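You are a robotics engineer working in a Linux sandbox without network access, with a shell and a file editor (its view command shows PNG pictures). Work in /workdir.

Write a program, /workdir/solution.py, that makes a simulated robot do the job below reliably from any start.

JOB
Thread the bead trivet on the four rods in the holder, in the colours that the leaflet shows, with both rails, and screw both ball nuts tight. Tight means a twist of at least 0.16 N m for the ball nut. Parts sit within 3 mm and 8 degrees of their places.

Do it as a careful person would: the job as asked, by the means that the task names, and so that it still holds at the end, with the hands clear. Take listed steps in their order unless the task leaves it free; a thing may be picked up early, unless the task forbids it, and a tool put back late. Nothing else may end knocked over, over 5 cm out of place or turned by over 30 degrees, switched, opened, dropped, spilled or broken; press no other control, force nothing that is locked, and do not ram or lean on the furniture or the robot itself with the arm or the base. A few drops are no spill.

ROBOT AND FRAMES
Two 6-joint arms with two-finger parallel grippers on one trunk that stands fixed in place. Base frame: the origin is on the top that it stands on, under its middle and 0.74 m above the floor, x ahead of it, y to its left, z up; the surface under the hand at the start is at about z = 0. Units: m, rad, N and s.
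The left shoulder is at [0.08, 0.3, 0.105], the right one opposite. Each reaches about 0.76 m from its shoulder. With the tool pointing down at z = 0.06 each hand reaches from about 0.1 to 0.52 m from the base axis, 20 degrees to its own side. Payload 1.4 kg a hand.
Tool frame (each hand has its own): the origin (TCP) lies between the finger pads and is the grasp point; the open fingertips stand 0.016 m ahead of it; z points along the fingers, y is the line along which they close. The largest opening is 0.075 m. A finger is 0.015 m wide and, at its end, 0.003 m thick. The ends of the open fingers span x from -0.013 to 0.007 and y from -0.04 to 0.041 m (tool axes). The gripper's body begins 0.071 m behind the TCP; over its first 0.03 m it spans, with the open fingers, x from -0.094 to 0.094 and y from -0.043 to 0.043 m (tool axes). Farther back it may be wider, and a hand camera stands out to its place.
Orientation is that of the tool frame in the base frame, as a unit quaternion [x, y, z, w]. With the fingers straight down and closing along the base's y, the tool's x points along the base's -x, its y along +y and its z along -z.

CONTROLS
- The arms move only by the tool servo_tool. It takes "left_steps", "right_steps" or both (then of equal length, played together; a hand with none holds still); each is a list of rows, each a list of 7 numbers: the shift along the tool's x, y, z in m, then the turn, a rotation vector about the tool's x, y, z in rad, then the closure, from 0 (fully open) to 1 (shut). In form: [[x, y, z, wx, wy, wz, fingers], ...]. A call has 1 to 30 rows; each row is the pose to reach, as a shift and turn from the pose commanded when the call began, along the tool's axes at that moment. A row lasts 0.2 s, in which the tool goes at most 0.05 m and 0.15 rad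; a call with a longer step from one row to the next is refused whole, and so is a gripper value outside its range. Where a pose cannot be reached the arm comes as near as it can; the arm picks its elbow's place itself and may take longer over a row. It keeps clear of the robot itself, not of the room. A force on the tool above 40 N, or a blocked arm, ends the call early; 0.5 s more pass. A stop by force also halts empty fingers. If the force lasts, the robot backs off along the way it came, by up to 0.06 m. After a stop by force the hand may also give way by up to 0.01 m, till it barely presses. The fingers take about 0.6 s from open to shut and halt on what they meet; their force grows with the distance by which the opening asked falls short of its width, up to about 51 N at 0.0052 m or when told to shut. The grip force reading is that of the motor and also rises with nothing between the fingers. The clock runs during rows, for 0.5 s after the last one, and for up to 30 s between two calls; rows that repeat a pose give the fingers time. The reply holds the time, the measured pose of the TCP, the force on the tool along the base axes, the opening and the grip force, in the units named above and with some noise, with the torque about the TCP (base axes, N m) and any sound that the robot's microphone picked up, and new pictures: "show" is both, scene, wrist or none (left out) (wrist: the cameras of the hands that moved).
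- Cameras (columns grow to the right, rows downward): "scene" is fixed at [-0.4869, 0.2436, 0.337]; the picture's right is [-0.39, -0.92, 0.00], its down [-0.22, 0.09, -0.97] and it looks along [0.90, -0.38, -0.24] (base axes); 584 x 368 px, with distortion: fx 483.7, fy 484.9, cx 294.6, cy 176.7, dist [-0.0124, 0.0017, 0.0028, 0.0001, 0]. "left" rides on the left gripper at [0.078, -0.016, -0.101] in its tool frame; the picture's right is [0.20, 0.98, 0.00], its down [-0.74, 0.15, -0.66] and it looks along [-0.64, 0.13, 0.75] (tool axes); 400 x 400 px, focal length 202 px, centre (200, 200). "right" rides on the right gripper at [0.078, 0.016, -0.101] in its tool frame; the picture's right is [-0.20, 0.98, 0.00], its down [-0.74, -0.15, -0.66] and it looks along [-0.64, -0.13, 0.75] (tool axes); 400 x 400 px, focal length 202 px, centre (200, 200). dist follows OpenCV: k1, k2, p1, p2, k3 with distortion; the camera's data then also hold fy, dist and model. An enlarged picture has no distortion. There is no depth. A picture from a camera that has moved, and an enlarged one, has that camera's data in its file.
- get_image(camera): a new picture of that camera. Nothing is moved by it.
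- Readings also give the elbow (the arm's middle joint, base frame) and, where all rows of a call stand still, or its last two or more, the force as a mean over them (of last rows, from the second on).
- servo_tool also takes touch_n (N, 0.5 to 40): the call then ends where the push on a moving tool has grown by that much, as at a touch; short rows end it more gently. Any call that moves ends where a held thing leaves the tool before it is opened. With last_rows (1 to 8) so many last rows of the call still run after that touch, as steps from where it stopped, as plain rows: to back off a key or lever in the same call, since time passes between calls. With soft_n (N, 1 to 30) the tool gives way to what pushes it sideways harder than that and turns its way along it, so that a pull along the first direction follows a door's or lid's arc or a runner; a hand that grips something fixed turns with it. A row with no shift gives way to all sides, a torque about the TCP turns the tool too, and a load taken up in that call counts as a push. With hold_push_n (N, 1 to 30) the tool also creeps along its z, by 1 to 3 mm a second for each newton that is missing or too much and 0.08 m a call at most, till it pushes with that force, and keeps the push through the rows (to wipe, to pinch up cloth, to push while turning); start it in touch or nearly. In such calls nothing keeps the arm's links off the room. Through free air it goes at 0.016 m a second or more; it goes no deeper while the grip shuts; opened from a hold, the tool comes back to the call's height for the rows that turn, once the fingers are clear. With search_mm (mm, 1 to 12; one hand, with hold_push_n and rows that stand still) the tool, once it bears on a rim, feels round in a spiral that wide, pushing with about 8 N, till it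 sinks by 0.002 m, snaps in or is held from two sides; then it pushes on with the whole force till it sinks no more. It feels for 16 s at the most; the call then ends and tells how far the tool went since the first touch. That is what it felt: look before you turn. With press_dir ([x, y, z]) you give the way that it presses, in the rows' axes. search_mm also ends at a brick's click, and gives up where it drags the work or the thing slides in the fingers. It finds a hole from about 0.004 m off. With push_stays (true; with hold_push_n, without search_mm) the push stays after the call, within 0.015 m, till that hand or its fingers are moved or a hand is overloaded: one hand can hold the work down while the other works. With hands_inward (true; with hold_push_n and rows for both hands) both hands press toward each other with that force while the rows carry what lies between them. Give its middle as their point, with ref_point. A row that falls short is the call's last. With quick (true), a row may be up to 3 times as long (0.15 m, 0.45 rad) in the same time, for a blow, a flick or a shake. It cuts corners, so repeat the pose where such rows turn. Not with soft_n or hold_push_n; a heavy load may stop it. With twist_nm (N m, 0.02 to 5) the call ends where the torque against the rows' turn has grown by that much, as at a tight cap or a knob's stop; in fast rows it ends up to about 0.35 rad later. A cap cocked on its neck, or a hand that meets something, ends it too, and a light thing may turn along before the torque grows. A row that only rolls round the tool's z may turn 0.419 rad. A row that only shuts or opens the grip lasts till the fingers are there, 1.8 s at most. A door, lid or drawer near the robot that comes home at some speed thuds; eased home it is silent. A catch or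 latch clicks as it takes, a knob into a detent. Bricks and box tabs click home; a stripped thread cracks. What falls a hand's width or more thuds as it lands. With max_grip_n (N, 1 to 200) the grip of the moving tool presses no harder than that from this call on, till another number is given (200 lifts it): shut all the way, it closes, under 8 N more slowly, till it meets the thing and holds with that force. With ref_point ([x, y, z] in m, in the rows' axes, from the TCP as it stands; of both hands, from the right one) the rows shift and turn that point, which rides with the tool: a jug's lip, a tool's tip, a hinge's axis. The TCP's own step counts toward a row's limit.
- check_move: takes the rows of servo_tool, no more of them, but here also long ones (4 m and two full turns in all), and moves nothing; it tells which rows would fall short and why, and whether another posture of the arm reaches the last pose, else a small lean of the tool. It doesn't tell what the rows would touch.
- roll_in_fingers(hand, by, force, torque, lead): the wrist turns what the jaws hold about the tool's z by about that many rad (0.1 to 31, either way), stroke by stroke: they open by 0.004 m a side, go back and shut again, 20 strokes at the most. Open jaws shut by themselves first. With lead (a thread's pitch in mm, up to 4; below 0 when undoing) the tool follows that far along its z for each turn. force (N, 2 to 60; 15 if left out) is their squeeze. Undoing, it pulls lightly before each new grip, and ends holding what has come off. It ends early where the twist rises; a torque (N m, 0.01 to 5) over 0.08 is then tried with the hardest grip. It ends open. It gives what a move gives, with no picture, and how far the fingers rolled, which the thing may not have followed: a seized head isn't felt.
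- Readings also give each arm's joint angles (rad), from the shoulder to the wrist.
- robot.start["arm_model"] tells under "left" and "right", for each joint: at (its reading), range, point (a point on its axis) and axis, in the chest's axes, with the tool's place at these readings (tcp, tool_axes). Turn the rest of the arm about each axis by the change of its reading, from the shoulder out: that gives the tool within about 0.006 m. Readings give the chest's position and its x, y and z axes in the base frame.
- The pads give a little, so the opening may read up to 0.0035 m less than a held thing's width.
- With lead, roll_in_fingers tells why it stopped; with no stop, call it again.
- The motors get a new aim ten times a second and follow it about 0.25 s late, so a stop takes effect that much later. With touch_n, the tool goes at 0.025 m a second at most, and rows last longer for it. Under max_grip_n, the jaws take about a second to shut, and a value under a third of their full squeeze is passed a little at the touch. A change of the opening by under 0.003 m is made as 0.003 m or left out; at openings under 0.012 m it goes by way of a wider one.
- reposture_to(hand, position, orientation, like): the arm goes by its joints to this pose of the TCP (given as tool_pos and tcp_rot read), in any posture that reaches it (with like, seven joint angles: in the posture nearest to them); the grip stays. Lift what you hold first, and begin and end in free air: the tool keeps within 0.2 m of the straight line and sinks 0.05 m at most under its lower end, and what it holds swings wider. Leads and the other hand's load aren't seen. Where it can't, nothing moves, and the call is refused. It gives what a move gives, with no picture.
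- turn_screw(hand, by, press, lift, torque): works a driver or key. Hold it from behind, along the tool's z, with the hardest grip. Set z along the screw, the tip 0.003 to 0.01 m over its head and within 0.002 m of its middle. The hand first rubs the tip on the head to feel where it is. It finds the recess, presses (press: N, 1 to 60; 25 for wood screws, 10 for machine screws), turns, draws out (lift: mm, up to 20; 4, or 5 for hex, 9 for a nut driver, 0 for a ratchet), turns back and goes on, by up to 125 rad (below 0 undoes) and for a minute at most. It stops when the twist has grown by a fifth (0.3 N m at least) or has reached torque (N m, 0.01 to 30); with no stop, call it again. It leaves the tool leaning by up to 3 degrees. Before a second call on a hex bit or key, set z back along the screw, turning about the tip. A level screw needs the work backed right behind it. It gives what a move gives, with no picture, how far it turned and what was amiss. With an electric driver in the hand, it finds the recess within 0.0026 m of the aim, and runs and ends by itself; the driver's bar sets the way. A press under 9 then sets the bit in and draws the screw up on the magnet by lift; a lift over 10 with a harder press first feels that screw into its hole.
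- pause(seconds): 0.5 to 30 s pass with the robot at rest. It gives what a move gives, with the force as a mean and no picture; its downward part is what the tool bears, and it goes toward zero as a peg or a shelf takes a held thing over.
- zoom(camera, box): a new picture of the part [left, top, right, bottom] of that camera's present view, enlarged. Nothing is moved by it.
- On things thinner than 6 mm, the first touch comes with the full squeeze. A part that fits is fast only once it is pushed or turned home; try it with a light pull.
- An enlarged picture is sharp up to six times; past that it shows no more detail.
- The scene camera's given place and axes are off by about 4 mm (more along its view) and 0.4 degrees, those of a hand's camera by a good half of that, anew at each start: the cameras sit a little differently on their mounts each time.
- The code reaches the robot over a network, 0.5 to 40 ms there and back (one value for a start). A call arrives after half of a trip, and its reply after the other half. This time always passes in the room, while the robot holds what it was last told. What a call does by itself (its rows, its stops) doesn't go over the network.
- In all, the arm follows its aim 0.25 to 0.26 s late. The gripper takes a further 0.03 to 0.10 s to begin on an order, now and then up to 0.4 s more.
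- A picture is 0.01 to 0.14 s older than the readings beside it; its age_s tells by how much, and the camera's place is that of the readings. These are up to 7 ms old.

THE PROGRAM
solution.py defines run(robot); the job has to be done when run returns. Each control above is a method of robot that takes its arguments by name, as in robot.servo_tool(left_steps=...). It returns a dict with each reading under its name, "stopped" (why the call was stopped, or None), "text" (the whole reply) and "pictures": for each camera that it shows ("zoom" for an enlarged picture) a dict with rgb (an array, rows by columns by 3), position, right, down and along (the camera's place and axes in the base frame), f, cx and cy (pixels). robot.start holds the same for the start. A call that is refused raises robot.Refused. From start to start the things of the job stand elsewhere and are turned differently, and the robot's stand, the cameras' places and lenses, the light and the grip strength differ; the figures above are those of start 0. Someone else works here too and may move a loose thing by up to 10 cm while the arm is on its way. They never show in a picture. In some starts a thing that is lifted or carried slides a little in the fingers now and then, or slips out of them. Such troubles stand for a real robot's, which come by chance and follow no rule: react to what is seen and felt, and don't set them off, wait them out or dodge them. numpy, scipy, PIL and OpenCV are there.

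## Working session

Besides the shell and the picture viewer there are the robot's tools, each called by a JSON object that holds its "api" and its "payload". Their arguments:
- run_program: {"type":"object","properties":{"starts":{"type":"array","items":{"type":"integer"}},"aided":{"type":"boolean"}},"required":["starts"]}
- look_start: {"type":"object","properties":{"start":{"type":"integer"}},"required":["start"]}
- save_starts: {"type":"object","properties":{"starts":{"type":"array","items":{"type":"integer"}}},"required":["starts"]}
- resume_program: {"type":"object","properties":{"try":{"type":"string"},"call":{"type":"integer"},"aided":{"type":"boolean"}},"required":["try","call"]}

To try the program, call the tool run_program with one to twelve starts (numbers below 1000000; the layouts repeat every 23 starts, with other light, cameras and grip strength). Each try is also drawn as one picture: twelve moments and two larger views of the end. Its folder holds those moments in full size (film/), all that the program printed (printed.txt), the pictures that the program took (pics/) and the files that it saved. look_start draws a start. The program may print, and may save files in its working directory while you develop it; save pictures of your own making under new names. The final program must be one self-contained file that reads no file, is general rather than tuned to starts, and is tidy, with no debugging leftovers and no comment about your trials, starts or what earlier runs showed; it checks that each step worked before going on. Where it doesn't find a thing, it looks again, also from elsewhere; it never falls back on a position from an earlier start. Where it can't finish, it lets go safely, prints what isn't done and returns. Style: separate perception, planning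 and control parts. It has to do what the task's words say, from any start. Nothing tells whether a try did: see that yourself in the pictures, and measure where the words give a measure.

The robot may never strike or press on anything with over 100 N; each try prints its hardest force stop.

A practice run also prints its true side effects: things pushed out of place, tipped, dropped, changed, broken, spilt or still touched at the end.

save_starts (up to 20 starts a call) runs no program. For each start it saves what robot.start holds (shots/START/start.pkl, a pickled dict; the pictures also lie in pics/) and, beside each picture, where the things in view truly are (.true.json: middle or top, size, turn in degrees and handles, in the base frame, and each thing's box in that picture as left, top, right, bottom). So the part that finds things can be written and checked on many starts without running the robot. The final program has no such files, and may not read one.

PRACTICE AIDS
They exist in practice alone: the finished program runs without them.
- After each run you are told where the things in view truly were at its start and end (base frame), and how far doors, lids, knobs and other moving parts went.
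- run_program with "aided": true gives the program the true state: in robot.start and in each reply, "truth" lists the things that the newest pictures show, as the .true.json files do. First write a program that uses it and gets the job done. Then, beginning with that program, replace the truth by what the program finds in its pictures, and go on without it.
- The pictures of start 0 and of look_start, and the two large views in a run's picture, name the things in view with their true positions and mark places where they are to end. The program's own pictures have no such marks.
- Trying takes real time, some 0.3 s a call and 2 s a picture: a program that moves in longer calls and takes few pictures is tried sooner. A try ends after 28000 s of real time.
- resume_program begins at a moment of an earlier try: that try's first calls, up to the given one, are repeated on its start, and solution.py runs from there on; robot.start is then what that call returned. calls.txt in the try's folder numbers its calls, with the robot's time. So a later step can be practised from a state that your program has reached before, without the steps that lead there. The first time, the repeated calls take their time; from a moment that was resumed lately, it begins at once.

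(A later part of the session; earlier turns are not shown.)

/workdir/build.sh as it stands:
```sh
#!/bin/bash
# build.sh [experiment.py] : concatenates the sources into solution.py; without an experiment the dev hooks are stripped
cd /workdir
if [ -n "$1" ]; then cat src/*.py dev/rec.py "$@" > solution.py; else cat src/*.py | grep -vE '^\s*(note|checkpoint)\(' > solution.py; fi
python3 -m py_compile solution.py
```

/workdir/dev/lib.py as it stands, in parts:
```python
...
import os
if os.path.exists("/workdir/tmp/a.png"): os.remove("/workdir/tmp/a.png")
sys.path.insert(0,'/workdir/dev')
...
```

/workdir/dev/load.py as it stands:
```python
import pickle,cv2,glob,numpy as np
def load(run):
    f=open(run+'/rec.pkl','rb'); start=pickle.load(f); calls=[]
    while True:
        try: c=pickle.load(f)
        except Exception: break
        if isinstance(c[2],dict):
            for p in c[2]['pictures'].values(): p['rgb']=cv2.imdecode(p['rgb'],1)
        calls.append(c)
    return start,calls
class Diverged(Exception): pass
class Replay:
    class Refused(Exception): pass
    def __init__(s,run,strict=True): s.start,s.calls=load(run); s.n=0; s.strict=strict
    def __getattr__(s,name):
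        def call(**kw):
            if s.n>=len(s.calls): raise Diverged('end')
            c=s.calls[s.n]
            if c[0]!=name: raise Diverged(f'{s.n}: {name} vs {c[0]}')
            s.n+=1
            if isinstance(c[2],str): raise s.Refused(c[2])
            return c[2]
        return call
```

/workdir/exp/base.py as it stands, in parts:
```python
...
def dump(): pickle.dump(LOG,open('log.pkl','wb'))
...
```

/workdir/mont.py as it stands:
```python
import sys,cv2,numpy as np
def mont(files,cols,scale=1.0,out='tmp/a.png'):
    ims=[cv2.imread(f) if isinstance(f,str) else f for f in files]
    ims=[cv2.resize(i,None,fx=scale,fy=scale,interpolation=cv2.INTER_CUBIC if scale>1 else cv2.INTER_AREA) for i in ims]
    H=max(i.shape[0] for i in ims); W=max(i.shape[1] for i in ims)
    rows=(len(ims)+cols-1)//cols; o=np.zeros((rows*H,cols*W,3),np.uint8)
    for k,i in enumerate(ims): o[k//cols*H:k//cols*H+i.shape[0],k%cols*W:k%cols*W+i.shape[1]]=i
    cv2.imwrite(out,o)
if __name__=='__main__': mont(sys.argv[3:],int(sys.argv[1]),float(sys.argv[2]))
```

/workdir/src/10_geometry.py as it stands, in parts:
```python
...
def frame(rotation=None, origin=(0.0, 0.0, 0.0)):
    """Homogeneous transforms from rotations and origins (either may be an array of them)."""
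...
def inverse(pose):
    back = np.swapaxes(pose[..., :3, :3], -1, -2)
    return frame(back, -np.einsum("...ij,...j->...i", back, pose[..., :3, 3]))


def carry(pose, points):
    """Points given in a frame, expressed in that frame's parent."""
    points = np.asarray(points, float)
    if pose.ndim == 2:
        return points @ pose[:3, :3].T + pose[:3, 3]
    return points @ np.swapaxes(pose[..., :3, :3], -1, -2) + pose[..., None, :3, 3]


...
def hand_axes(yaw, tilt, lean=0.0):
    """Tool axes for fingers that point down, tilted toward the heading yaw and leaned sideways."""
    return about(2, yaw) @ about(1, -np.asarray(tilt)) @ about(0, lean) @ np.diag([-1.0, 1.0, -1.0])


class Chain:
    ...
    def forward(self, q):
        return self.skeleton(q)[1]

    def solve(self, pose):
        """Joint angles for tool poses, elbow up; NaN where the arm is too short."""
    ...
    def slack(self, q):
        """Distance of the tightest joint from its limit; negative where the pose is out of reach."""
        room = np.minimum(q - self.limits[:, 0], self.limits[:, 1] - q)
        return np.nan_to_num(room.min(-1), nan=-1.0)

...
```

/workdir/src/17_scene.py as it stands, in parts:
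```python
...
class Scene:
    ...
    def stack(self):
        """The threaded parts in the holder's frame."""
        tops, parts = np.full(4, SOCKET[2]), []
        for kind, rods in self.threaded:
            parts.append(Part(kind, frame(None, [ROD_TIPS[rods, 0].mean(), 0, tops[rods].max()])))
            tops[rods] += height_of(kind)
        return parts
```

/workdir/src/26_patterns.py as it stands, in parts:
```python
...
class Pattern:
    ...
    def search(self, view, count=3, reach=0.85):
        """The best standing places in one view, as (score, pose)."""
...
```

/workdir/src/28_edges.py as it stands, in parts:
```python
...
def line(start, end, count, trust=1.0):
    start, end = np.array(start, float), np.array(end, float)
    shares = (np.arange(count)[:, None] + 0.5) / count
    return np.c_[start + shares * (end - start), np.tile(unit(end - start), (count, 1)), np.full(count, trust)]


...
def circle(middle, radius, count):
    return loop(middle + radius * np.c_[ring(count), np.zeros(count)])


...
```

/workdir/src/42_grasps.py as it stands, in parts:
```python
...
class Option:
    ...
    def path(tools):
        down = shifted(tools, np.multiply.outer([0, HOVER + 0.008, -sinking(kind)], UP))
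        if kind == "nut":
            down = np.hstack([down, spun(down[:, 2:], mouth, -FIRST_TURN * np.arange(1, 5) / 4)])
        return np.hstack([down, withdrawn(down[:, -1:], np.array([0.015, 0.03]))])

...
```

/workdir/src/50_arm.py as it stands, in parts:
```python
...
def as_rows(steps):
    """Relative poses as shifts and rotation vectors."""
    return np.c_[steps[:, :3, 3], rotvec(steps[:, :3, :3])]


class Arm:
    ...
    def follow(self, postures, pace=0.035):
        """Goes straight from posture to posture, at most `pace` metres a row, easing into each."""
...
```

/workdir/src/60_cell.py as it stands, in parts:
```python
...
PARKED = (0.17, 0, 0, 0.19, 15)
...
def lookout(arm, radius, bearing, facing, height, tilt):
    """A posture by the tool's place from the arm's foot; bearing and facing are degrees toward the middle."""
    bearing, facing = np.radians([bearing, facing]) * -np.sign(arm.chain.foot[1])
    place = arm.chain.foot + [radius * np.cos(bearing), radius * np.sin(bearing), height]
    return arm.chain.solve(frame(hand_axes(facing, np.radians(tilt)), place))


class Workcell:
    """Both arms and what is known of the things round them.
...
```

```bash
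cd /workdir && cat > exp/probe.py <<'E'


def run(robot):
    import time
    rng = np.random.default_rng(int(abs(robot.start['pictures']['scene']['position'][0]) * 1e5))
    cell = Workcell(robot); out = []
    for arm in cell.arms: arm.follow([lookout(arm, *PARKED)])
    t0 = time.time()
    while time.time() - t0 < 600 and len(out) < 2500:
        arm = cell.arms[rng.integers(2)]
        pos = np.array([rng.uniform(0.02, 0.15), rng.uniform(-0.33, 0.33), rng.uniform(0.0, 0.22) * rng.choice([0.1, 1])])
        R = hand_axes(rng.uniform(-np.pi, np.pi), np.radians(rng.uniform(-30, 45)), np.radians(rng.uniform(-15, 15)))
        off = np.array([[0.16, 0, 0.03], [0.08, 0, 0.14]][rng.integers(2)]) + rng.normal(0, 0.02, 3)
        poses = frame(R, pos + np.linspace(1, 0, 20)[:, None] * off)
        q = arm.chain.solve(poses)
        ok = arm.chain.slack(q) > 0.03
        if not ok[:12].all(): continue
        q = q[:np.argmin(np.r_[ok, False])]
        up = arm.chain.solve(frame(R, pos + off + [0.02, 0, 0.05]))
        if arm.chain.slack(up) < 0.03: continue
        rows = np.vstack([np.linspace(arm.command, up, 10)[1:], q])
        steps = as_rows(inverse(arm.chain.forward(arm.command)) @ arm.chain.forward(rows))
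        closure = rng.choice([0.0, 0.45])
        try: r = robot.check_move(**{arm.side + '_steps': np.c_[steps, np.full(len(steps), closure)].tolist()})
        except robot.Refused as e: r = {'text': 'refused ' + str(e)}
        if len(out) < 5: print(r)
        out.append((arm.side, rows, closure, r['text']))
    _pickle.dump(out, open('probe.pkl', 'wb'))
    print(len(out))
E
./build.sh exp/probe.py && echo ok
```

```text
ok
```

{"api": "run_program", "payload": {"starts": [20,43], "aided": true}}

```text
start 20: the program ran to its end; ended at 25 s after 2504 calls; force stops 0; side effects: none; picture: runs/033_start20/film.png
truly, at the start (base frame, m): trivet bead middle [0.51, -0.323, 0.015], turned -23.0 degrees; trivet bead middle [0.14, 0.07, 0.015], turned -16.0 degrees; trivet bead middle [0.258, 0.093, 0.015], turned -16.0 degrees; trivet bead middle [0.41, -0.282, 0.015], turned -23.0 degrees; trivet bead middle [0.154, 0.122, 0.015], turned -16.0 degrees; trivet bead middle [0.088, 0.085, 0.015], turned -16.0 degrees; trivet bead middle [0.244, 0.041, 0.015], turned -16.0 degrees; trivet bead middle [0.44, -0.352, 0.015], turned -23.0 degrees; trivet rail middle [0.125, -0.21, 0.007], turned -53.0 degrees; trivet bead middle [0.56, -0.344, 0.015], turned -23.0 degrees; trivet bead middle [0.192, 0.056, 0.015], turned -16.0 degrees; trivet bead middle [0.102, 0.137, 0.015], turned -16.0 degrees; trivet bead middle [0.46, -0.302, 0.015], turned -23.0 degrees; trivet bead middle [0.539, -0.394, 0.015], turned -23.0 degrees; trivet bead middle [0.39, -0.331, 0.015], turned -23.0 degrees; trivet bead middle [0.489, -0.373, 0.015], turned -23.0 degrees
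truly, at the end (base frame, m): trivet bead middle [0.51, -0.323, 0.015], turned -23.0 degrees; trivet bead middle [0.14, 0.07, 0.015], turned -16.0 degrees; trivet bead middle [0.258, 0.093, 0.015], turned -16.0 degrees; trivet bead middle [0.41, -0.282, 0.015], turned -23.0 degrees; trivet bead middle [0.154, 0.122, 0.015], turned -16.0 degrees; trivet bead middle [0.088, 0.085, 0.015], turned -16.0 degrees; trivet bead middle [0.244, 0.041, 0.015], turned -16.0 degrees; trivet bead middle [0.44, -0.352, 0.015], turned -23.0 degrees; trivet rail middle [0.125, -0.21, 0.007], turned -53.0 degrees; trivet bead middle [0.56, -0.344, 0.015], turned -23.0 degrees; trivet bead middle [0.192, 0.056, 0.015], turned -16.0 degrees; trivet bead middle [0.102, 0.137, 0.015], turned -16.0 degrees; trivet bead middle [0.46, -0.302, 0.015], turned -23.0 degrees; trivet bead middle [0.539, -0.394, 0.015], turned -23.0 degrees; trivet bead middle [0.39, -0.331, 0.015], turned -23.0 degrees; trivet bead middle [0.489, -0.373, 0.015], turned -23.0 degrees
0, 21, 22, 23, 24, 25, 26, 27, 28, 29 (row 18: the arm would meet the robot's body; short by 0.008 m and 0.0 rad; no clear posture reaches the last pose from here)", 'truth': [{'name': 'trivet bead', 'centre': [0.51, -0.323, 0.015], 'size': [0.025, 0.025, 0.022], 'yaw': -23.0, 'tilt': 0, 'foot_top_z': [0.004, 0.026]}, {'name': 'trivet bead', 'centre': [0.14, 0.07, 0.015], 'size': [0.025, 0.025, 0.022], 'yaw': -16.0, 'tilt': 0, 'foot_top_z': [0.004, 0.026]}, {'name': 'trivet bead', 'centre': [0.258, 0.093, 0.015], 'size': [0.025, 0.025, 0.022], 'yaw': -16.0, 'tilt': 0, 'foot_top_z': [0.004, 0.026]}, {'name': 'trivet bead', 'centre': [0.41, -0.282, 0.015], 'size': [0.025, 0.025, 0.022], 'yaw': -23.0, 'tilt': 0, 'foot_top_z': [0.004, 0.026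]}, {'name': 'trivet bead', 'centre': [0.154, 0.122, 0.015], 'size': [0.025, 0.025, 0.022], 'yaw': -16.0, 'tilt': 0, 'foot_top_z': [0.004, 0.026]}, {'name': 'trivet bead', 'centre': [0.088, 0.085, 0.015], 'size': [0.025, 0.025, 0.022], 'yaw': -16.0, 'tilt': 0, 'foot_top_z': [0.004, 0.026]}, {'name': 'trivet bead', 'centre': [0.244, 0.041, 0.015], 'size': [0.025, 0.025, 0.022], 'yaw': -16.0, 'tilt': 0, 'foot_top_z': [0.004, 0.026]}, {'name': 'trivet bead', 'centre': [0.44, -0.352, 0.015], 'size': [0.025, 0.025, 0.022], 'yaw': -23.0, 'tilt': 0, 'foot_top_z': [0.004, 0.026]}, {'name': 'trivet rail', 'centre': [0.125, -0.21, 0.007], 'size': [0.118, 0.018, 0.014], 'yaw': -53.0, 'tilt': 0, 'foot_top_z': [0.0, 0.014]}, {'name': 'trivet bead', 'centre': [0.56, -0.344, 0.015], 'size': [0.025, 0.025, 0.022], 'yaw': -23.0, 'tilt': 0, 'foot_top_z': [0.004, 0.026]}, {'name': 'trivet bead', 'centre': [0.192, 0.056, 0.015], 'size': [0.025, 0.025, 0.022], 'yaw': -16.0, 'tilt': 0, 'foot_top_z': [0.004, 0.026]}, {'name': 'trivet bead', 'centre': [0.102, 0.137, 0.015], 'size': [0.025, 0.025, 0.022], 'yaw': -16.0, 'tilt': 0, 'foot_top_z': [0.004, 0.026]}, {'name': 'trivet bead', 'centre': [0.46, -0.302, 0.015], 'size': [0.025, 0.025, 0.022], 'yaw': -23.0, 'tilt': 0, 'foot_top_z': [0.004, 0.026]}, {'name': 'trivet bead', 'centre': [0.539, -0.394, 0.015], 'size': [0.025, 0.025, 0.022], 'yaw': -23.0, 'tilt': 0, 'foot_top_z': [0.004, 0.026]}, {'name': 'trivet bead', 'centre': [0.39, -0.331, 0.015], 'size': [0.025, 0.025, 0.022], 'yaw': -23.0, 'tilt': 0, 'foot_top_z': [0.004, 0.026]}, {'name': 'trivet bead', 'centre': [0.489, -0.373, 0.015], 'size': [0.025, 0.025, 0.022], 'yaw': -23.0, 'tilt': 0, 'foot_top_z': [0.004, 0.026]}], 'pictures': {}}
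2500

start 43: the program ran to its end; ended at 45 s after 2504 calls; force stops 0; side effects: none; picture: runs/033_start43/film.png
truly, at the start (base frame, m): trivet bead middle [0.51, -0.323, 0.015], turned -23.0 degrees; trivet bead middle [0.14, 0.07, 0.015], turned -16.0 degrees; trivet bead middle [0.258, 0.093, 0.015], turned -16.0 degrees; trivet bead middle [0.41, -0.282, 0.015], turned -23.0 degrees; trivet bead middle [0.154, 0.122, 0.015], turned -16.0 degrees; trivet bead middle [0.088, 0.085, 0.015], turned -16.0 degrees; trivet bead middle [0.244, 0.041, 0.015], turned -16.0 degrees; trivet bead middle [0.44, -0.352, 0.015], turned -23.0 degrees; trivet rail middle [0.125, -0.21, 0.007], turned -53.0 degrees; trivet bead middle [0.56, -0.344, 0.015], turned -23.0 degrees; trivet bead middle [0.192, 0.056, 0.015], turned -16.0 degrees; trivet bead middle [0.102, 0.137, 0.015], turned -16.0 degrees; trivet bead middle [0.46, -0.302, 0.015], turned -23.0 degrees; trivet bead middle [0.539, -0.394, 0.015], turned -23.0 degrees; trivet bead middle [0.39, -0.331, 0.015], turned -23.0 degrees; trivet bead middle [0.489, -0.373, 0.015], turned -23.0 degrees
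truly, at the end (base frame, m): trivet bead middle [0.51, -0.323, 0.015], turned -23.0 degrees; trivet bead middle [0.14, 0.07, 0.015], turned -16.0 degrees; trivet bead middle [0.258, 0.093, 0.015], turned -16.0 degrees; trivet bead middle [0.41, -0.282, 0.015], turned -23.0 degrees; trivet bead middle [0.154, 0.122, 0.015], turned -16.0 degrees; trivet bead middle [0.088, 0.085, 0.015], turned -16.0 degrees; trivet bead middle [0.244, 0.041, 0.015], turned -16.0 degrees; trivet bead middle [0.44, -0.352, 0.015], turned -23.0 degrees; trivet rail middle [0.125, -0.21, 0.007], turned -53.0 degrees; trivet bead middle [0.56, -0.344, 0.015], turned -23.0 degrees; trivet bead middle [0.192, 0.056, 0.015], turned -16.0 degrees; trivet bead middle [0.102, 0.137, 0.015], turned -16.0 degrees; trivet bead middle [0.46, -0.302, 0.015], turned -23.0 degrees; trivet bead middle [0.539, -0.394, 0.015], turned -23.0 degrees; trivet bead middle [0.39, -0.331, 0.015], turned -23.0 degrees; trivet bead middle [0.489, -0.373, 0.015], turned -23.0 degrees
, 20, 21, 22, 23, 24, 25, 26, 27, 28, 29 (row 10: the arm would meet the other arm; short by 0.031 m and 0.0 rad; no clear posture reaches the last pose from here)', 'truth': [{'name': 'trivet bead', 'centre': [0.51, -0.323, 0.015], 'size': [0.025, 0.025, 0.022], 'yaw': -23.0, 'tilt': 0, 'foot_top_z': [0.004, 0.026]}, {'name': 'trivet bead', 'centre': [0.14, 0.07, 0.015], 'size': [0.025, 0.025, 0.022], 'yaw': -16.0, 'tilt': 0, 'foot_top_z': [0.004, 0.026]}, {'name': 'trivet bead', 'centre': [0.258, 0.093, 0.015], 'size': [0.025, 0.025, 0.022], 'yaw': -16.0, 'tilt': 0, 'foot_top_z': [0.004, 0.026]}, {'name': 'trivet bead', 'centre': [0.41, -0.282, 0.015], 'size': [0.025, 0.025, 0.022], 'yaw': -23.0, 'tilt': 0, 'foot_top_z': [0.004, 0.026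]}, {'name': 'trivet bead', 'centre': [0.154, 0.122, 0.015], 'size': [0.025, 0.025, 0.022], 'yaw': -16.0, 'tilt': 0, 'foot_top_z': [0.004, 0.026]}, {'name': 'trivet bead', 'centre': [0.088, 0.085, 0.015], 'size': [0.025, 0.025, 0.022], 'yaw': -16.0, 'tilt': 0, 'foot_top_z': [0.004, 0.026]}, {'name': 'trivet bead', 'centre': [0.244, 0.041, 0.015], 'size': [0.025, 0.025, 0.022], 'yaw': -16.0, 'tilt': 0, 'foot_top_z': [0.004, 0.026]}, {'name': 'trivet bead', 'centre': [0.44, -0.352, 0.015], 'size': [0.025, 0.025, 0.022], 'yaw': -23.0, 'tilt': 0, 'foot_top_z': [0.004, 0.026]}, {'name': 'trivet rail', 'centre': [0.125, -0.21, 0.007], 'size': [0.118, 0.018, 0.014], 'yaw': -53.0, 'tilt': 0, 'foot_top_z': [0.0, 0.014]}, {'name': 'trivet bead', 'centre': [0.56, -0.344, 0.015], 'size': [0.025, 0.025, 0.022], 'yaw': -23.0, 'tilt': 0, 'foot_top_z': [0.004, 0.026]}, {'name': 'trivet bead', 'centre': [0.192, 0.056, 0.015], 'size': [0.025, 0.025, 0.022], 'yaw': -16.0, 'tilt': 0, 'foot_top_z': [0.004, 0.026]}, {'name': 'trivet bead', 'centre': [0.102, 0.137, 0.015], 'size': [0.025, 0.025, 0.022], 'yaw': -16.0, 'tilt': 0, 'foot_top_z': [0.004, 0.026]}, {'name': 'trivet bead', 'centre': [0.46, -0.302, 0.015], 'size': [0.025, 0.025, 0.022], 'yaw': -23.0, 'tilt': 0, 'foot_top_z': [0.004, 0.026]}, {'name': 'trivet bead', 'centre': [0.539, -0.394, 0.015], 'size': [0.025, 0.025, 0.022], 'yaw': -23.0, 'tilt': 0, 'foot_top_z': [0.004, 0.026]}, {'name': 'trivet bead', 'centre': [0.39, -0.331, 0.015], 'size': [0.025, 0.025, 0.022], 'yaw': -23.0, 'tilt': 0, 'foot_top_z': [0.004, 0.026]}, {'name': 'trivet bead', 'centre': [0.489, -0.373, 0.015], 'size': [0.025, 0.025, 0.022], 'yaw': -23.0, 'tilt': 0, 'foot_top_z': [0.004, 0.026]}], 'pictures': {}}
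2500
```

```bash
cd /workdir && cut -c1-500 runs/033_start20/printed.txt | head -5; cat > tmp/probe1.py <<'E'
import sys,re; sys.path.insert(0,'/workdir/dev')
from lib import *
import collections
cell=pickle.load(open('/workdir/tmp/cell20.pkl','rb'))
D=[x for r in ('033_start20','033_start43') for x in pickle.load(open(f'/workdir/runs/{r}/probe.pkl','rb'))]
C=collections.Counter(); free=[]; bad=[]
for side,rows,cl,t in D:
    ch=cell.arms[side=='right'].chain
    m=re.search(r'\(row (\d+): ([^;]*); short by ([\d.]+) m and ([\d.]+) rad',t)
    if not m: C[t[:40]]+=1; free+= [(side,q,cl) for q in rows]; continue
    k=int(m[1])-1; C[m[2]]+=1
    free+=[(side,q,cl) for q in rows[:k]]
    if k>9:
        d=np.linalg.norm(ch.forward(rows[k])[:3,3]-ch.forward(rows[k-1])[:3,3]); s=np.clip(1-float(m[3])/d,0,1)
        bad.append((side,rows[k],cl,m[2],rows[k-1]+s*(rows[k]-rows[k-1]),float(m[3])))
print(C,len(free),len(bad))
pickle.dump((free,bad),open('/workdir/tmp/probe.pkl','wb'))
E
python3 tmp/probe1.py
```

```text
{'stopped': None, 'text': "right hand would fall short: row 25, 26, 27, 28, 29 (row 25: the arm would meet the robot's body; short by 0.01 m and 0.0 rad; no clear posture reaches the last pose from here; it does with the tool turned by [-0.506, 0.035, 0.105] rad about the base axes)", 'right hand would fall short': "row 25, 26, 27, 28, 29 (row 25: the arm would meet the robot's body; short by 0.01 m and 0.0 rad; no clear posture reaches the last pose from here; it does with the tool turned by [-
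{'stopped': None, 'text': "left hand would fall short: row 21, 22, 23, 24, 25, 26 (row 21: the arm would meet the robot's body; short by 0.006 m and 0.0 rad; no clear posture reaches the last pose from here)", 'left hand would fall short': "row 21, 22, 23, 24, 25, 26 (row 21: the arm would meet the robot's body; short by 0.006 m and 0.0 rad; no clear posture reaches the last pose from here)", 'truth': [{'name': 'trivet bead', 'centre': [0.51, -0.323, 0.015], 'size': [0.025, 0.025, 0.022], 'yaw':
{'stopped': None, 'text': "left hand would fall short: row 21, 22, 23, 24, 25, 26, 27, 28 (row 21: the arm would meet the robot's body; short by 0.004 m and 0.0 rad; no clear posture reaches the last pose from here)", 'left hand would fall short': "row 21, 22, 23, 24, 25, 26, 27, 28 (row 21: the arm would meet the robot's body; short by 0.004 m and 0.0 rad; no clear posture reaches the last pose from here)", 'truth': [{'name': 'trivet bead', 'centre': [0.51, -0.323, 0.015], 'size': [0.025, 0.025
{'stopped': None, 'text': "right hand would fall short: row 20, 21, 22, 23, 24, 25, 26, 27, 28, 29 (row 20: the arm would meet the robot's body; short by 0.006 m and 0.0 rad; no clear posture reaches the last pose from here)", 'right hand would fall short': "row 20, 21, 22, 23, 24, 25, 26, 27, 28, 29 (row 20: the arm would meet the robot's body; short by 0.006 m and 0.0 rad; no clear posture reaches the last pose from here)", 'truth': [{'name': 'trivet bead', 'centre': [0.51, -0.323, 0.015], 'si
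{'stopped': None, 'text': "left hand would fall short: row 18, 19, 20, 21, 22, 23, 24, 25, 26, 27, 28, 29 (row 18: the arm would meet the robot's body; short by 0.008 m and 0.0 rad; no clear posture reaches the last pose from here)", 'left hand would fall short': "row 18, 19, 20, 21, 22, 23, 24, 25, 26, 27, 28, 29 (row 18: the arm would meet the robot's body; short by 0.008 m and 0.0 rad; no clear posture reaches the last pose from here)", 'truth': [{'name': 'trivet bead', 'centre': [0.51, -0.32
Counter({"the arm would meet the robot's body": 3277, 'every row is in reach': 1585, 'the arm would meet the other arm': 91, 'joint 6 at its end (1 is at the shoulder)': 25, 'joint 4 at its end (1 is at the shoulder)': 21, "the arm can't take that pose from this posture": 1}) 112905 3157
```

```bash
cd /workdir && cat src/15_shapes.py && cat > tmp/probe2.py <<'E'
import sys,re; sys.path.insert(0,'/workdir/dev')
from lib import *
cell=pickle.load(open('/workdir/tmp/cell20.pkl','rb'))
free,bad=pickle.load(open('/workdir/tmp/probe.pkl','rb'))
# carve with the axis points of the hand: tcp, and points behind it
ims=[]
def pts(side,Q,d):
    T=cell.arms[side=='right'].chain.forward(np.array(Q)); return carry(T,[d])[:,0]
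for d in ([0,0,0],[0,0,-.08],[0,0,-.17],[0.086,0,-.11]):
    P=np.vstack([pts(s,[q for a,q,c in free if a==s],d) for s in('left','right')])
    B=np.vstack([pts(s,[b[4] for b in bad if b[0]==s and 'body' in b[3]],d) for s in('left','right')])
    row=[]
    for z0,z1 in((0,.05),(.05,.1),(.1,.16),(.16,.22),(.22,.3),(.3,.4)):
        im=np.full((460,230,3),255,np.uint8)
        def px(p): return int((p[0]+.05)*600),int(230-p[1]*600)
        for x in np.arange(0,.31,.05): cv2.line(im,px([x,-.4]),px([x,.4]),(220,220,220))
        for y in np.arange(-.3,.31,.1): cv2.line(im,px([-.1,y]),px([.4,y]),(220,220,220))
        for p in P[(P[:,2]>z0)&(P[:,2]<z1)]: cv2.circle(im,px(p),0,(0,160,0))
        for p in B[(B[:,2]>z0)&(B[:,2]<z1)]: cv2.circle(im,px(p),1,(0,0,255))
        cv2.putText(im,f'{d} z{z0}',(2,12),0,.35,(0,0,0)); row.append(im)
    ims.append(np.hstack(row))
cv2.imwrite('/workdir/tmp/a.png',np.vstack(ims[:3]))
E
python3 tmp/probe2.py
```

```text
# ======================================================================================
# Shapes of the parts and of the gripper
# ======================================================================================

COLOURS = ("pink", "purple", "teal", "cream")
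BEAD_RADIUS, BEAD_HEIGHT, BEAD_STRETCH = 0.0125, 0.022, 1.023
NUT_RADIUS, NUT_DEPTH, NUT_STRETCH = 0.013, 0.0112, 1.052
THREAD_LEAD = 0.001
SLANT = 0.42  # a bead or nut that leans less than this drops onto its flat end
RAIL = np.array([0.1178, 0.018, 0.014])
TRAY_HEIGHT = 0.004
PLATE = np.array([0.1893, 0.0695, 0.0094])
PLATE_FOOT, SCREW, SCREW_RADIUS = 0.002, np.array([0.0838, 0.0, 0.0119]), 0.004
SOCKET = np.array([0.143, 0.043, 0.024])
ROD_RADIUS, TIP_RADIUS, RAIL_HOLE, PITCH = 0.003, 0.0019, 0.0036, 0.02655
ROD_TIPS = np.c_[(np.arange(4) - 1.5) * PITCH, np.zeros(4), [0.1476, 0.1381, 0.1381, 0.1476]]
SHEET, SHEET_SLOPE, SHEET_STAND = (0.420, 0.297), np.radians(60), 0.2
FULL_OPENING, FINGERTIP = 0.075, np.array([0.0061, 0.0017, 0.0149])


def corners(low, high):
    return np.array(np.meshgrid(*zip(low, high), indexing="ij")).reshape(3, -1).T


def ring(count):
    angles = np.arange(count) * 2 * np.pi / count
    return np.stack([np.cos(angles), np.sin(angles)], -1)


def finger(sign, opening):
    """Corners of one finger in the tool frame."""
    sections = [(0.016, -0.007, 0.003), (-0.013, -0.024, 0.007), (-0.060, -0.064, 0.025)]
    return np.array([[x, sign * (opening / 2 + y), z]
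                     for z, back, thickness in sections for x in (back, 0.007) for y in (0.0, thickness)])


def gripper_pieces(opening):
    """Convex pieces of the gripper in the tool frame: both fingers and the palm."""
    half = max(0.043, opening / 2 + 0.027)
    return [finger(-1, opening), finger(1, opening),
            corners([-0.094, -half, -0.095], [0.007, half, -0.061])]


def on_sheet(across, up):
    """Points of the leaflet's sheet, measured from its lower left corner, in the leaflet's frame."""
    across, up = np.broadcast_arrays(across, up)
    return np.stack([across - SHEET[0] / 2, up * np.cos(SHEET_SLOPE), up * np.sin(SHEET_SLOPE)], -1)


def leaflet_corners():
    sheet = on_sheet([0, SHEET[0], 0, SHEET[0]], [0, 0, SHEET[1], SHEET[1]])
    return np.vstack([sheet, sheet[:2] + [0, SHEET_STAND, 0]])


def box_corners(size, floor=0.0):
    return corners([-size[0] / 2, -size[1] / 2, floor], [size[0] / 2, size[1] / 2, floor + size[2]])
```

View /workdir/tmp/a.png

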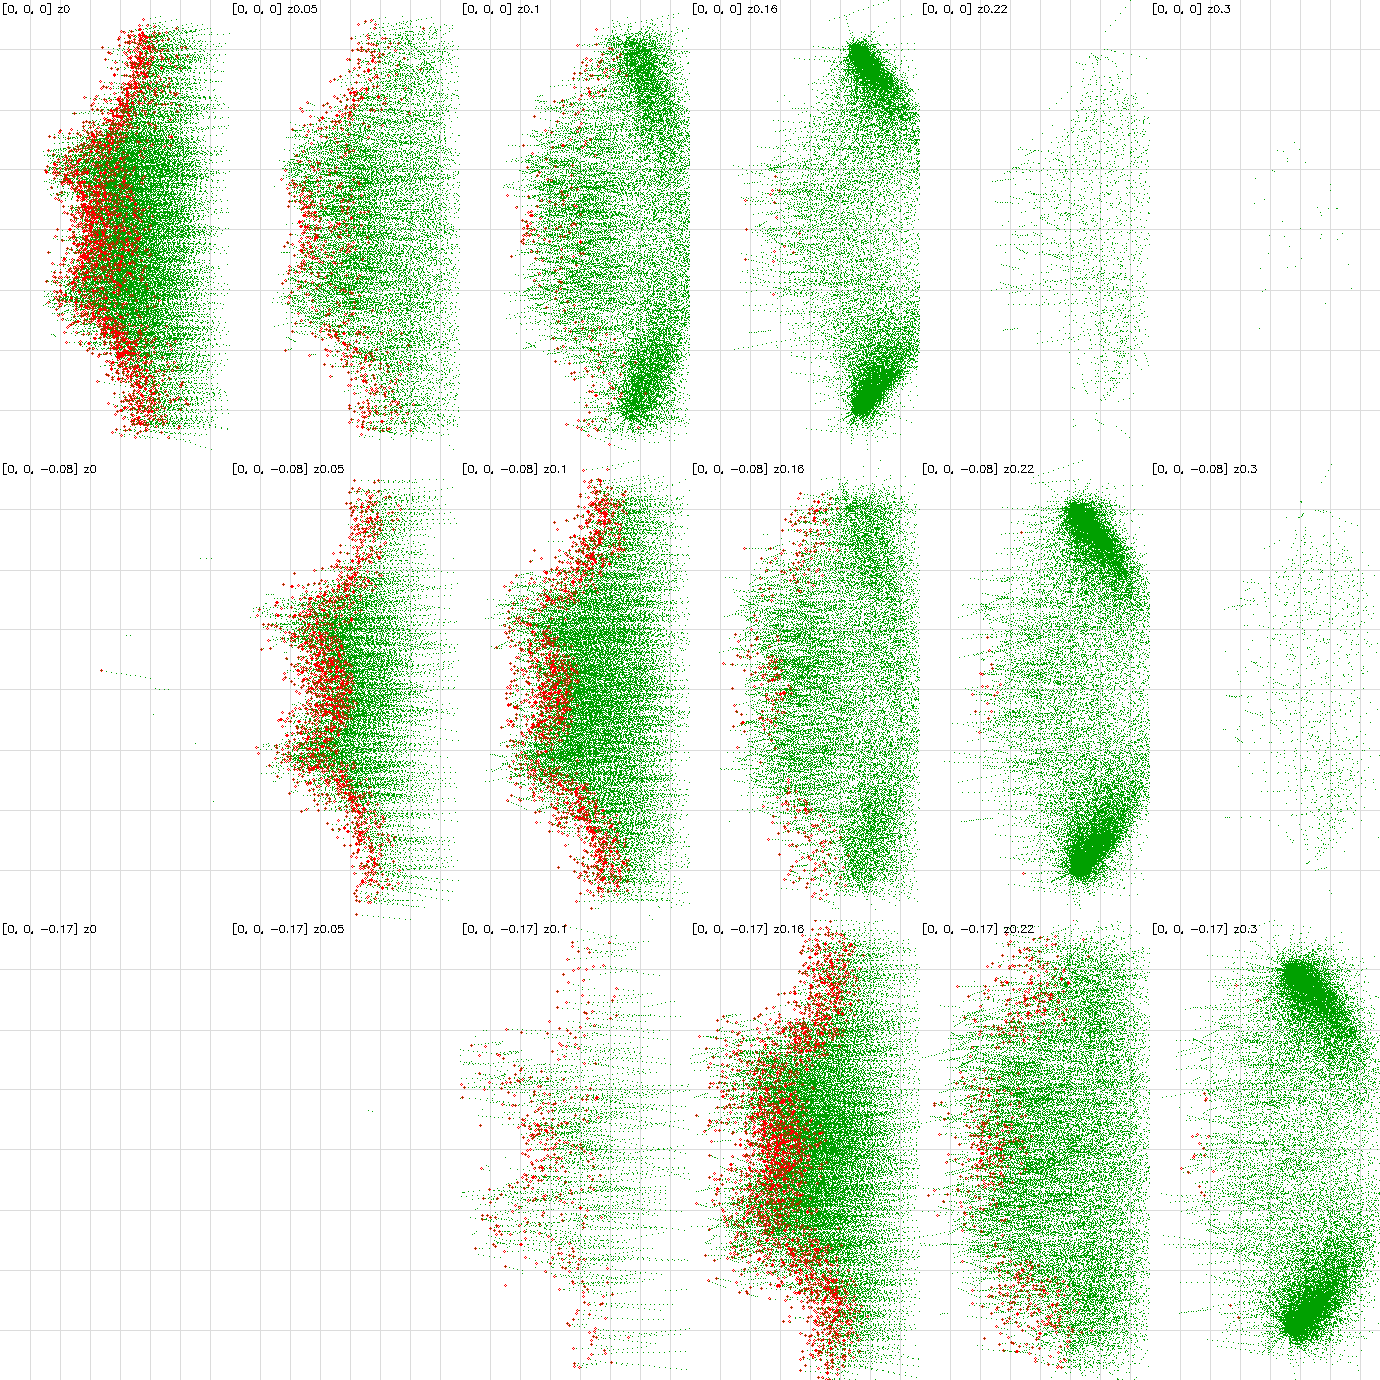

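```bash
cd /workdir && cat > tmp/probe3.py <<'E'
import sys,re; sys.path.insert(0,'/workdir/dev')
from lib import *
cell=pickle.load(open('/workdir/tmp/cell20.pkl','rb'))
free,bad=pickle.load(open('/workdir/tmp/probe.pkl','rb'))
T=np.vstack([cell.arms[s=='right'].chain.forward(np.array([q for a,q,c in free if a==s])) for s in('left','right')])
B=np.vstack([cell.arms[s=='right'].chain.forward(np.array([b[4] for b in bad if b[0]==s and 'body' in b[3]])) for s in('left','right')])
ims=[]
for P in ([[0,0,0.03]],[[0,0,0.1]],[[0.06,.3,.03],[.06,-.3,.03]],[[0.06,.3,.1],[.06,-.3,.1]]):
    F=carry(inverse(T),np.array(P,float)).reshape(-1,3); G=carry(inverse(B),np.array(P,float)).reshape(-1,3); row=[]
    for z0,z1 in((.05,.1),(0,.05),(-.05,0),(-.1,-.05),(-.15,-.1)):
        im=np.full((300,300,3),255,np.uint8)
        def px(p): return int(150+p[0]*700),int(150-p[1]*700)
        for x in np.arange(-.2,.21,.05): cv2.line(im,px([x,-.4]),px([x,.4]),(220,220,220)); cv2.line(im,px([-.4,x]),px([.4,x]),(220,220,220))
        for p in F[(F[:,2]>z0)&(F[:,2]<z1)]: cv2.circle(im,px(p),0,(0,160,0))
        for p in G[(G[:,2]>z0)&(G[:,2]<z1)]: cv2.circle(im,px(p),1,(0,0,255))
        cv2.putText(im,f'{P[0]} z{z0}',(2,12),0,.35,(0,0,0)); row.append(im)
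    ims.append(np.hstack(row))
cv2.imwrite('/workdir/tmp/a.png',np.vstack(ims))
E
python3 tmp/probe3.py
```

```text
(no output)
```

View /workdir/tmp/a.png

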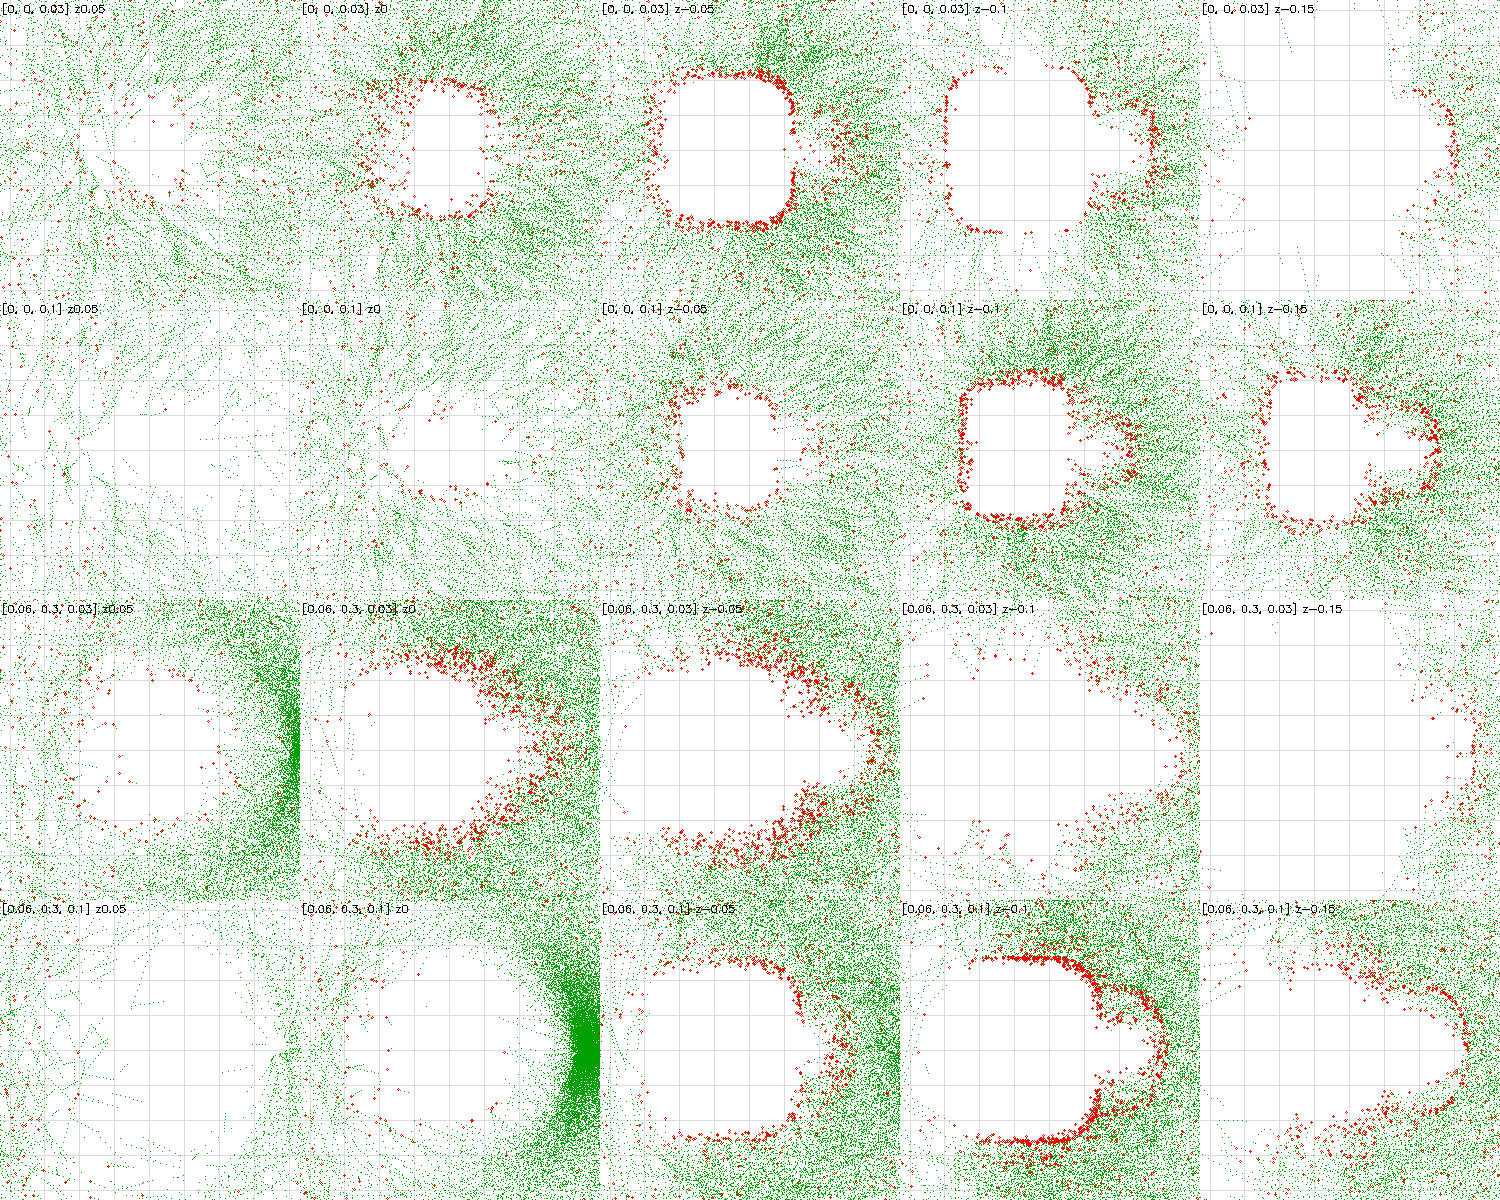

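```bash
cd /workdir && cat > tmp/probe4.py <<'E'
import sys,re; sys.path.insert(0,'/workdir/dev')
from lib import *
from scipy.optimize import least_squares
cell=pickle.load(open('/workdir/tmp/cell20.pkl','rb'))
D=[x for r in ('033_start20','033_start43') for x in pickle.load(open(f'/workdir/runs/{r}/probe.pkl','rb'))]
S=[]
for side,rows,cl,t in D:
    ch=cell.arms[side=='right'].chain; m=re.search(r'\(row (\d+): ([^;]*); short by ([\d.]+) m and ([\d.]+) rad',t)
    sg=1 if side=='right' else -1
    if not m: S.append((ch.forward(rows[-1]),sg,cl,0,rows[-1])); continue
    k=int(m[1])-1
    if k>9 and 'body' in m[2]:
        a,b=ch.forward(rows[k-1]),ch.forward(rows[k]); d=np.linalg.norm(a[:3,3]-b[:3,3]); s=np.clip(1-float(m[3])/d,0,1)
        S.append((a,sg,cl,0,rows[k-1])); S.append((b,sg,cl,1,rows[k]))
T=np.array([s[0] for s in S]); SG=np.array([s[1] for s in S]); OP=np.array([.075*(1-s[2]) for s in S]); Y=np.array([s[3] for s in S])
Ti=inverse(T)
names='px0 px1 py pz0 pz1 cx0 cx1 cy0 cy1 cz0 cz1 fx0 fx1 fy fz1 mx0 mx1 my  bz br m0x m0z m1x mr  fx fz0 fzz1 fr  plx ply plr'.split()
p0=np.array([-.085,.015,.06,-.1,-.06, .05,.1,-.02,.03,-.13,-.09, -.02,.007,.01,.016, -.075,-.013,.03, .03,.055,0,.07,-.17,.04, .06,.03,.1,.065, .1,.2,.01])
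def parts(p):
    d=dict(zip(names,p)); n=len(T); o=np.ones(n)
    boxes=[(np.c_[d['px0']*o,-d['py']*o,d['pz0']*o],np.c_[d['px1']*o,d['py']*o,d['pz1']*o]),
      (np.c_[d['cx0']*o,np.where(SG>0,d['cy0'],-d['cy1']),d['cz0']*o],np.c_[d['cx1']*o,np.where(SG>0,d['cy1'],-d['cy0']),d['cz1']*o]),
      (np.c_[d['fx0']*o,-OP/2-d['fy'],-.06*o],np.c_[d['fx1']*o,OP/2+d['fy'],d['fz1']*o]),
      (np.c_[d['mx0']*o,-d['my']*o,-.2*o],np.c_[d['mx1']*o,d['my']*o,-.1*o])]
    sph=[[0,0,d['bz'],d['br']]]+[[*x,d['mr']] for x in np.linspace([d['m0x'],0,d['m0z']],[d['m1x'],0,.47],16)[:11]]
    for y in(-1,1):
        sph+=[[d['fx'],.3*y,z,d['fr']] for z in np.linspace(d['fz0'],d['fzz1'],4)]
        sph+=[[d['plx'],v*y,0.01,d['plr']] for v in np.linspace(d['ply'],.6-d['ply'],11)]
    return boxes,np.array(sph)
def dist(p,full=False):
    boxes,sph=parts(p); L=carry(Ti,sph[:,:3])
    g=np.stack([np.linalg.norm(np.maximum(np.maximum(lo[:,None]-L,L-hi[:,None]),0),axis=-1)-sph[:,3] for lo,hi in boxes],1)
    return g if full else g.min((1,2))
def res(p):
    d=dist(p); return np.r_[np.maximum(np.where(Y,d+.002,.002-d),0)*1e3,(p-p0)*20]
if __name__=='__main__':
    r=least_squares(res,p0,loss='soft_l1',f_scale=2,max_nfev=40,diff_step=None,x_scale=.01); p=r.x
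    print(dict(zip(names,p.round(4).tolist()))); d=dist(p)
    print('bad but model free by',np.percentile(d[Y==1],[50,90,95,99,100])*1e3,'free but model bad',np.percentile(d[Y==0],[0,1,5,10,50])*1e3)
    g=dist(p,True)
    import collections
    print(collections.Counter((int(np.argmin(x)//g.shape[2]),int(np.argmin(x)%g.shape[2])) for x in g[Y==1]).most_common(30))
    w=np.nonzero((Y==1)&(d>.005))[0]; print(len(w))
    for i in w[:25]: print(SG[i],T[i,:3,3].round(3),T[i,:3,2].round(2),S[i][4].round(2),round(d[i]*1e3),np.unravel_index(g[i].argmin(),g[i].shape))
    pickle.dump(p,open('/workdir/tmp/probe_fit.pkl','wb'))
E
time python3 tmp/probe4.py
```

```text
{'px0': -0.1085, 'px1': 0.019, 'py': 0.0847, 'pz0': -0.0704, 'pz1': -0.0347, 'cx0': 0.0688, 'cx1': 0.1159, 'cy0': -0.0023, 'cy1': 0.0417, 'cz0': -0.134, 'cz1': -0.0716, 'fx0': -0.0407, 'fx1': 0.0309, 'fy': 0.0302, 'fz1': 0.0299, 'mx0': -0.12, 'mx1': -0.0114, 'my': 0.0547, 'bz': 0.0237, 'br': 0.0279, 'm0x': 0.0112, 'm0z': 0.0494, 'm1x': -0.1855, 'mr': 0.0095, 'fx': 0.0527, 'fz0': 0.093, 'fzz1': 0.0926, 'fr': 0.0478, 'plx': 0.1035, 'ply': 0.1658, 'plr': -0.0004}
bad but model free by [-1.4595  4.756   8.1637 20.7782 35.3326] free but model bad [-22.6246  -9.3905  -4.1688  -1.9013   3.9315]
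[((1, 12), 218), ((0, 0), 209), ((0, 15), 190), ((2, 16), 188), ((2, 0), 178), ((1, 27), 176), ((0, 30), 170), ((2, 31), 142), ((0, 1), 137), ((0, 2), 131), ((0, 27), 130), ((0, 12), 116), ((1, 0), 115), ((1, 2), 85), ((1, 1), 62), ((0, 3), 62), ((1, 30), 60), ((1, 3), 60), ((2, 17), 54), ((2, 32), 42), ((1, 15), 41), ((2, 15), 39), ((2, 30), 37), ((1, 4), 35), ((2, 27), 30), ((2, 12), 30), ((2, 1), 28), ((2, 33), 25), ((3, 2), 22), ((2, 2), 22)]
299
1 [ 0.173 -0.016  0.018] [ 0.3   0.04 -0.95] [ 1.47  0.22  2.09  0.75  1.87 -1.04] 5 (np.int64(0), np.int64(0))
1 [ 0.119 -0.167  0.058] [ 0.2  -0.15 -0.97] [ 1.57 -0.21  2.35  1.15  1.77 -0.65] 14 (np.int64(2), np.int64(16))
-1 [0.138 0.083 0.042] [ 0.47 -0.47 -0.75] [ 1.48 -0.52  2.65  0.42  2.01  0.31] 31 (np.int64(1), np.int64(30))
1 [0.096 0.067 0.183] [ 0.36  0.38 -0.85] [1.53 0.07 1.57 1.08 1.92 1.06] 12 (np.int64(1), np.int64(8))
-1 [ 0.076 -0.079  0.025] [ 0.07 -0.68 -0.73] [ 1.56  0.07  2.32  0.01  1.63 -0.03] 7 (np.int64(2), np.int64(0))
1 [ 0.234 -0.283  0.023] [ 0.12  0.02 -0.99] [ 0.12 -0.25  2.44  0.83  1.57 -0.11] 7 (np.int64(1), np.int64(12))
1 [0.14  0.055 0.003] [ 0.45  0.46 -0.76] [1.5  0.16 2.26 0.15 2.   0.36] 10 (np.int64(1), np.int64(0))
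-1 [0.167 0.323 0.025] [ 0.09  0.19 -0.98] [-0.14 -0.59  2.62  0.99  1.74  0.5 ] 8 (np.int64(1), np.int64(30))
-1 [ 0.111 -0.097  0.005] [ 0.11  0.01 -0.99] [ 1.56  0.69  1.39  1.07  1.68 -0.72] 17 (np.int64(2), np.int64(16))
-1 [0.16  0.01  0.014] [ 0.52 -0.35 -0.78] [ 1.38 -0.08  2.45  0.27  2.03  0.85] 9 (np.int64(1), np.int64(0))
-1 [0.091 0.005 0.07 ] [ 0.47 -0.27 -0.84] [ 1.65 -0.01  2.08  0.8   2.08  0.72] 7 (np.int64(0), np.int64(3))
1 [ 0.177 -0.229  0.104] [ 0.11  0.29 -0.95] [ 0.32 -0.57  2.31  1.21  1.32 -0.22] 7 (np.int64(1), np.int64(12))
-1 [0.211 0.283 0.027] [ 0.21  0.21 -0.95] [ 0.75 -0.53  2.69  0.97  1.87 -1.45] 6 (np.int64(0), np.int64(30))
-1 [0.231 0.153 0.033] [ 0.56 -0.25 -0.79] [ 0.86 -0.54  2.67  0.41  1.84  0.22] 10 (np.int64(1), np.int64(32))
-1 [0.22  0.139 0.039] [ 0.56 -0.29 -0.77] [ 0.98 -0.56  2.67  0.41  1.88  0.19] 13 (np.int64(1), np.int64(32))
1 [ 0.168 -0.2    0.014] [ 0.13  0.22 -0.97] [ 0.94 -0.61  2.69  0.81  1.55 -0.85] 9 (np.int64(2), np.int64(16))
-1 [0.073 0.097 0.029] [ 0.19 -0.18 -0.97] [ 1.77 -0.18  2.4   0.78  1.79 -0.37] 7 (np.int64(0), np.int64(2))
-1 [0.083 0.05  0.155] [ 0.25 -0.21 -0.94] [ 1.84 -0.22  1.98  1.23  1.87 -1.26] 8 (np.int64(0), np.int64(5))
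1 [ 0.134 -0.19   0.054] [ 0.1   0.06 -0.99] [ 1.28 -0.5   2.48  1.07  1.65 -0.62] 9 (np.int64(2), np.int64(18))
-1 [ 0.174 -0.118  0.024] [ 0.4   0.1  -0.91] [ 1.54  0.84  1.18  1.23  1.99 -1.07] 9 (np.int64(0), np.int64(18))
1 [0.054 0.076 0.052] [-0.51  0.23 -0.83] [ 1.44  0.33  1.75  0.87  1.01 -1.07] 11 (np.int64(2), np.int64(0))
1 [0.06  0.009 0.137] [ 0.43  0.55 -0.72] [ 1.78 -0.25  2.1   0.73  2.13  0.75] 8 (np.int64(0), np.int64(5))
1 [ 0.041 -0.134  0.034] [ 0.12  0.17 -0.98] [ 2.09 -0.4   2.54  0.9   1.76 -0.95] 21 (np.int64(0), np.int64(15))
-1 [ 0.103 -0.012  0.004] [ 0.17 -0.02 -0.98] [1.47 0.37 1.86 0.86 1.74 0.37] 8 (np.int64(0), np.int64(0))
-1 [0.132 0.258 0.13 ] [ 0.41 -0.3  -0.86] [ 0.81 -1.1   2.35  1.37  1.66 -0.21] 6 (np.int64(2), np.int64(27))
real	1m52.848s
user	1m39.580s
sys	0m16.642s
```

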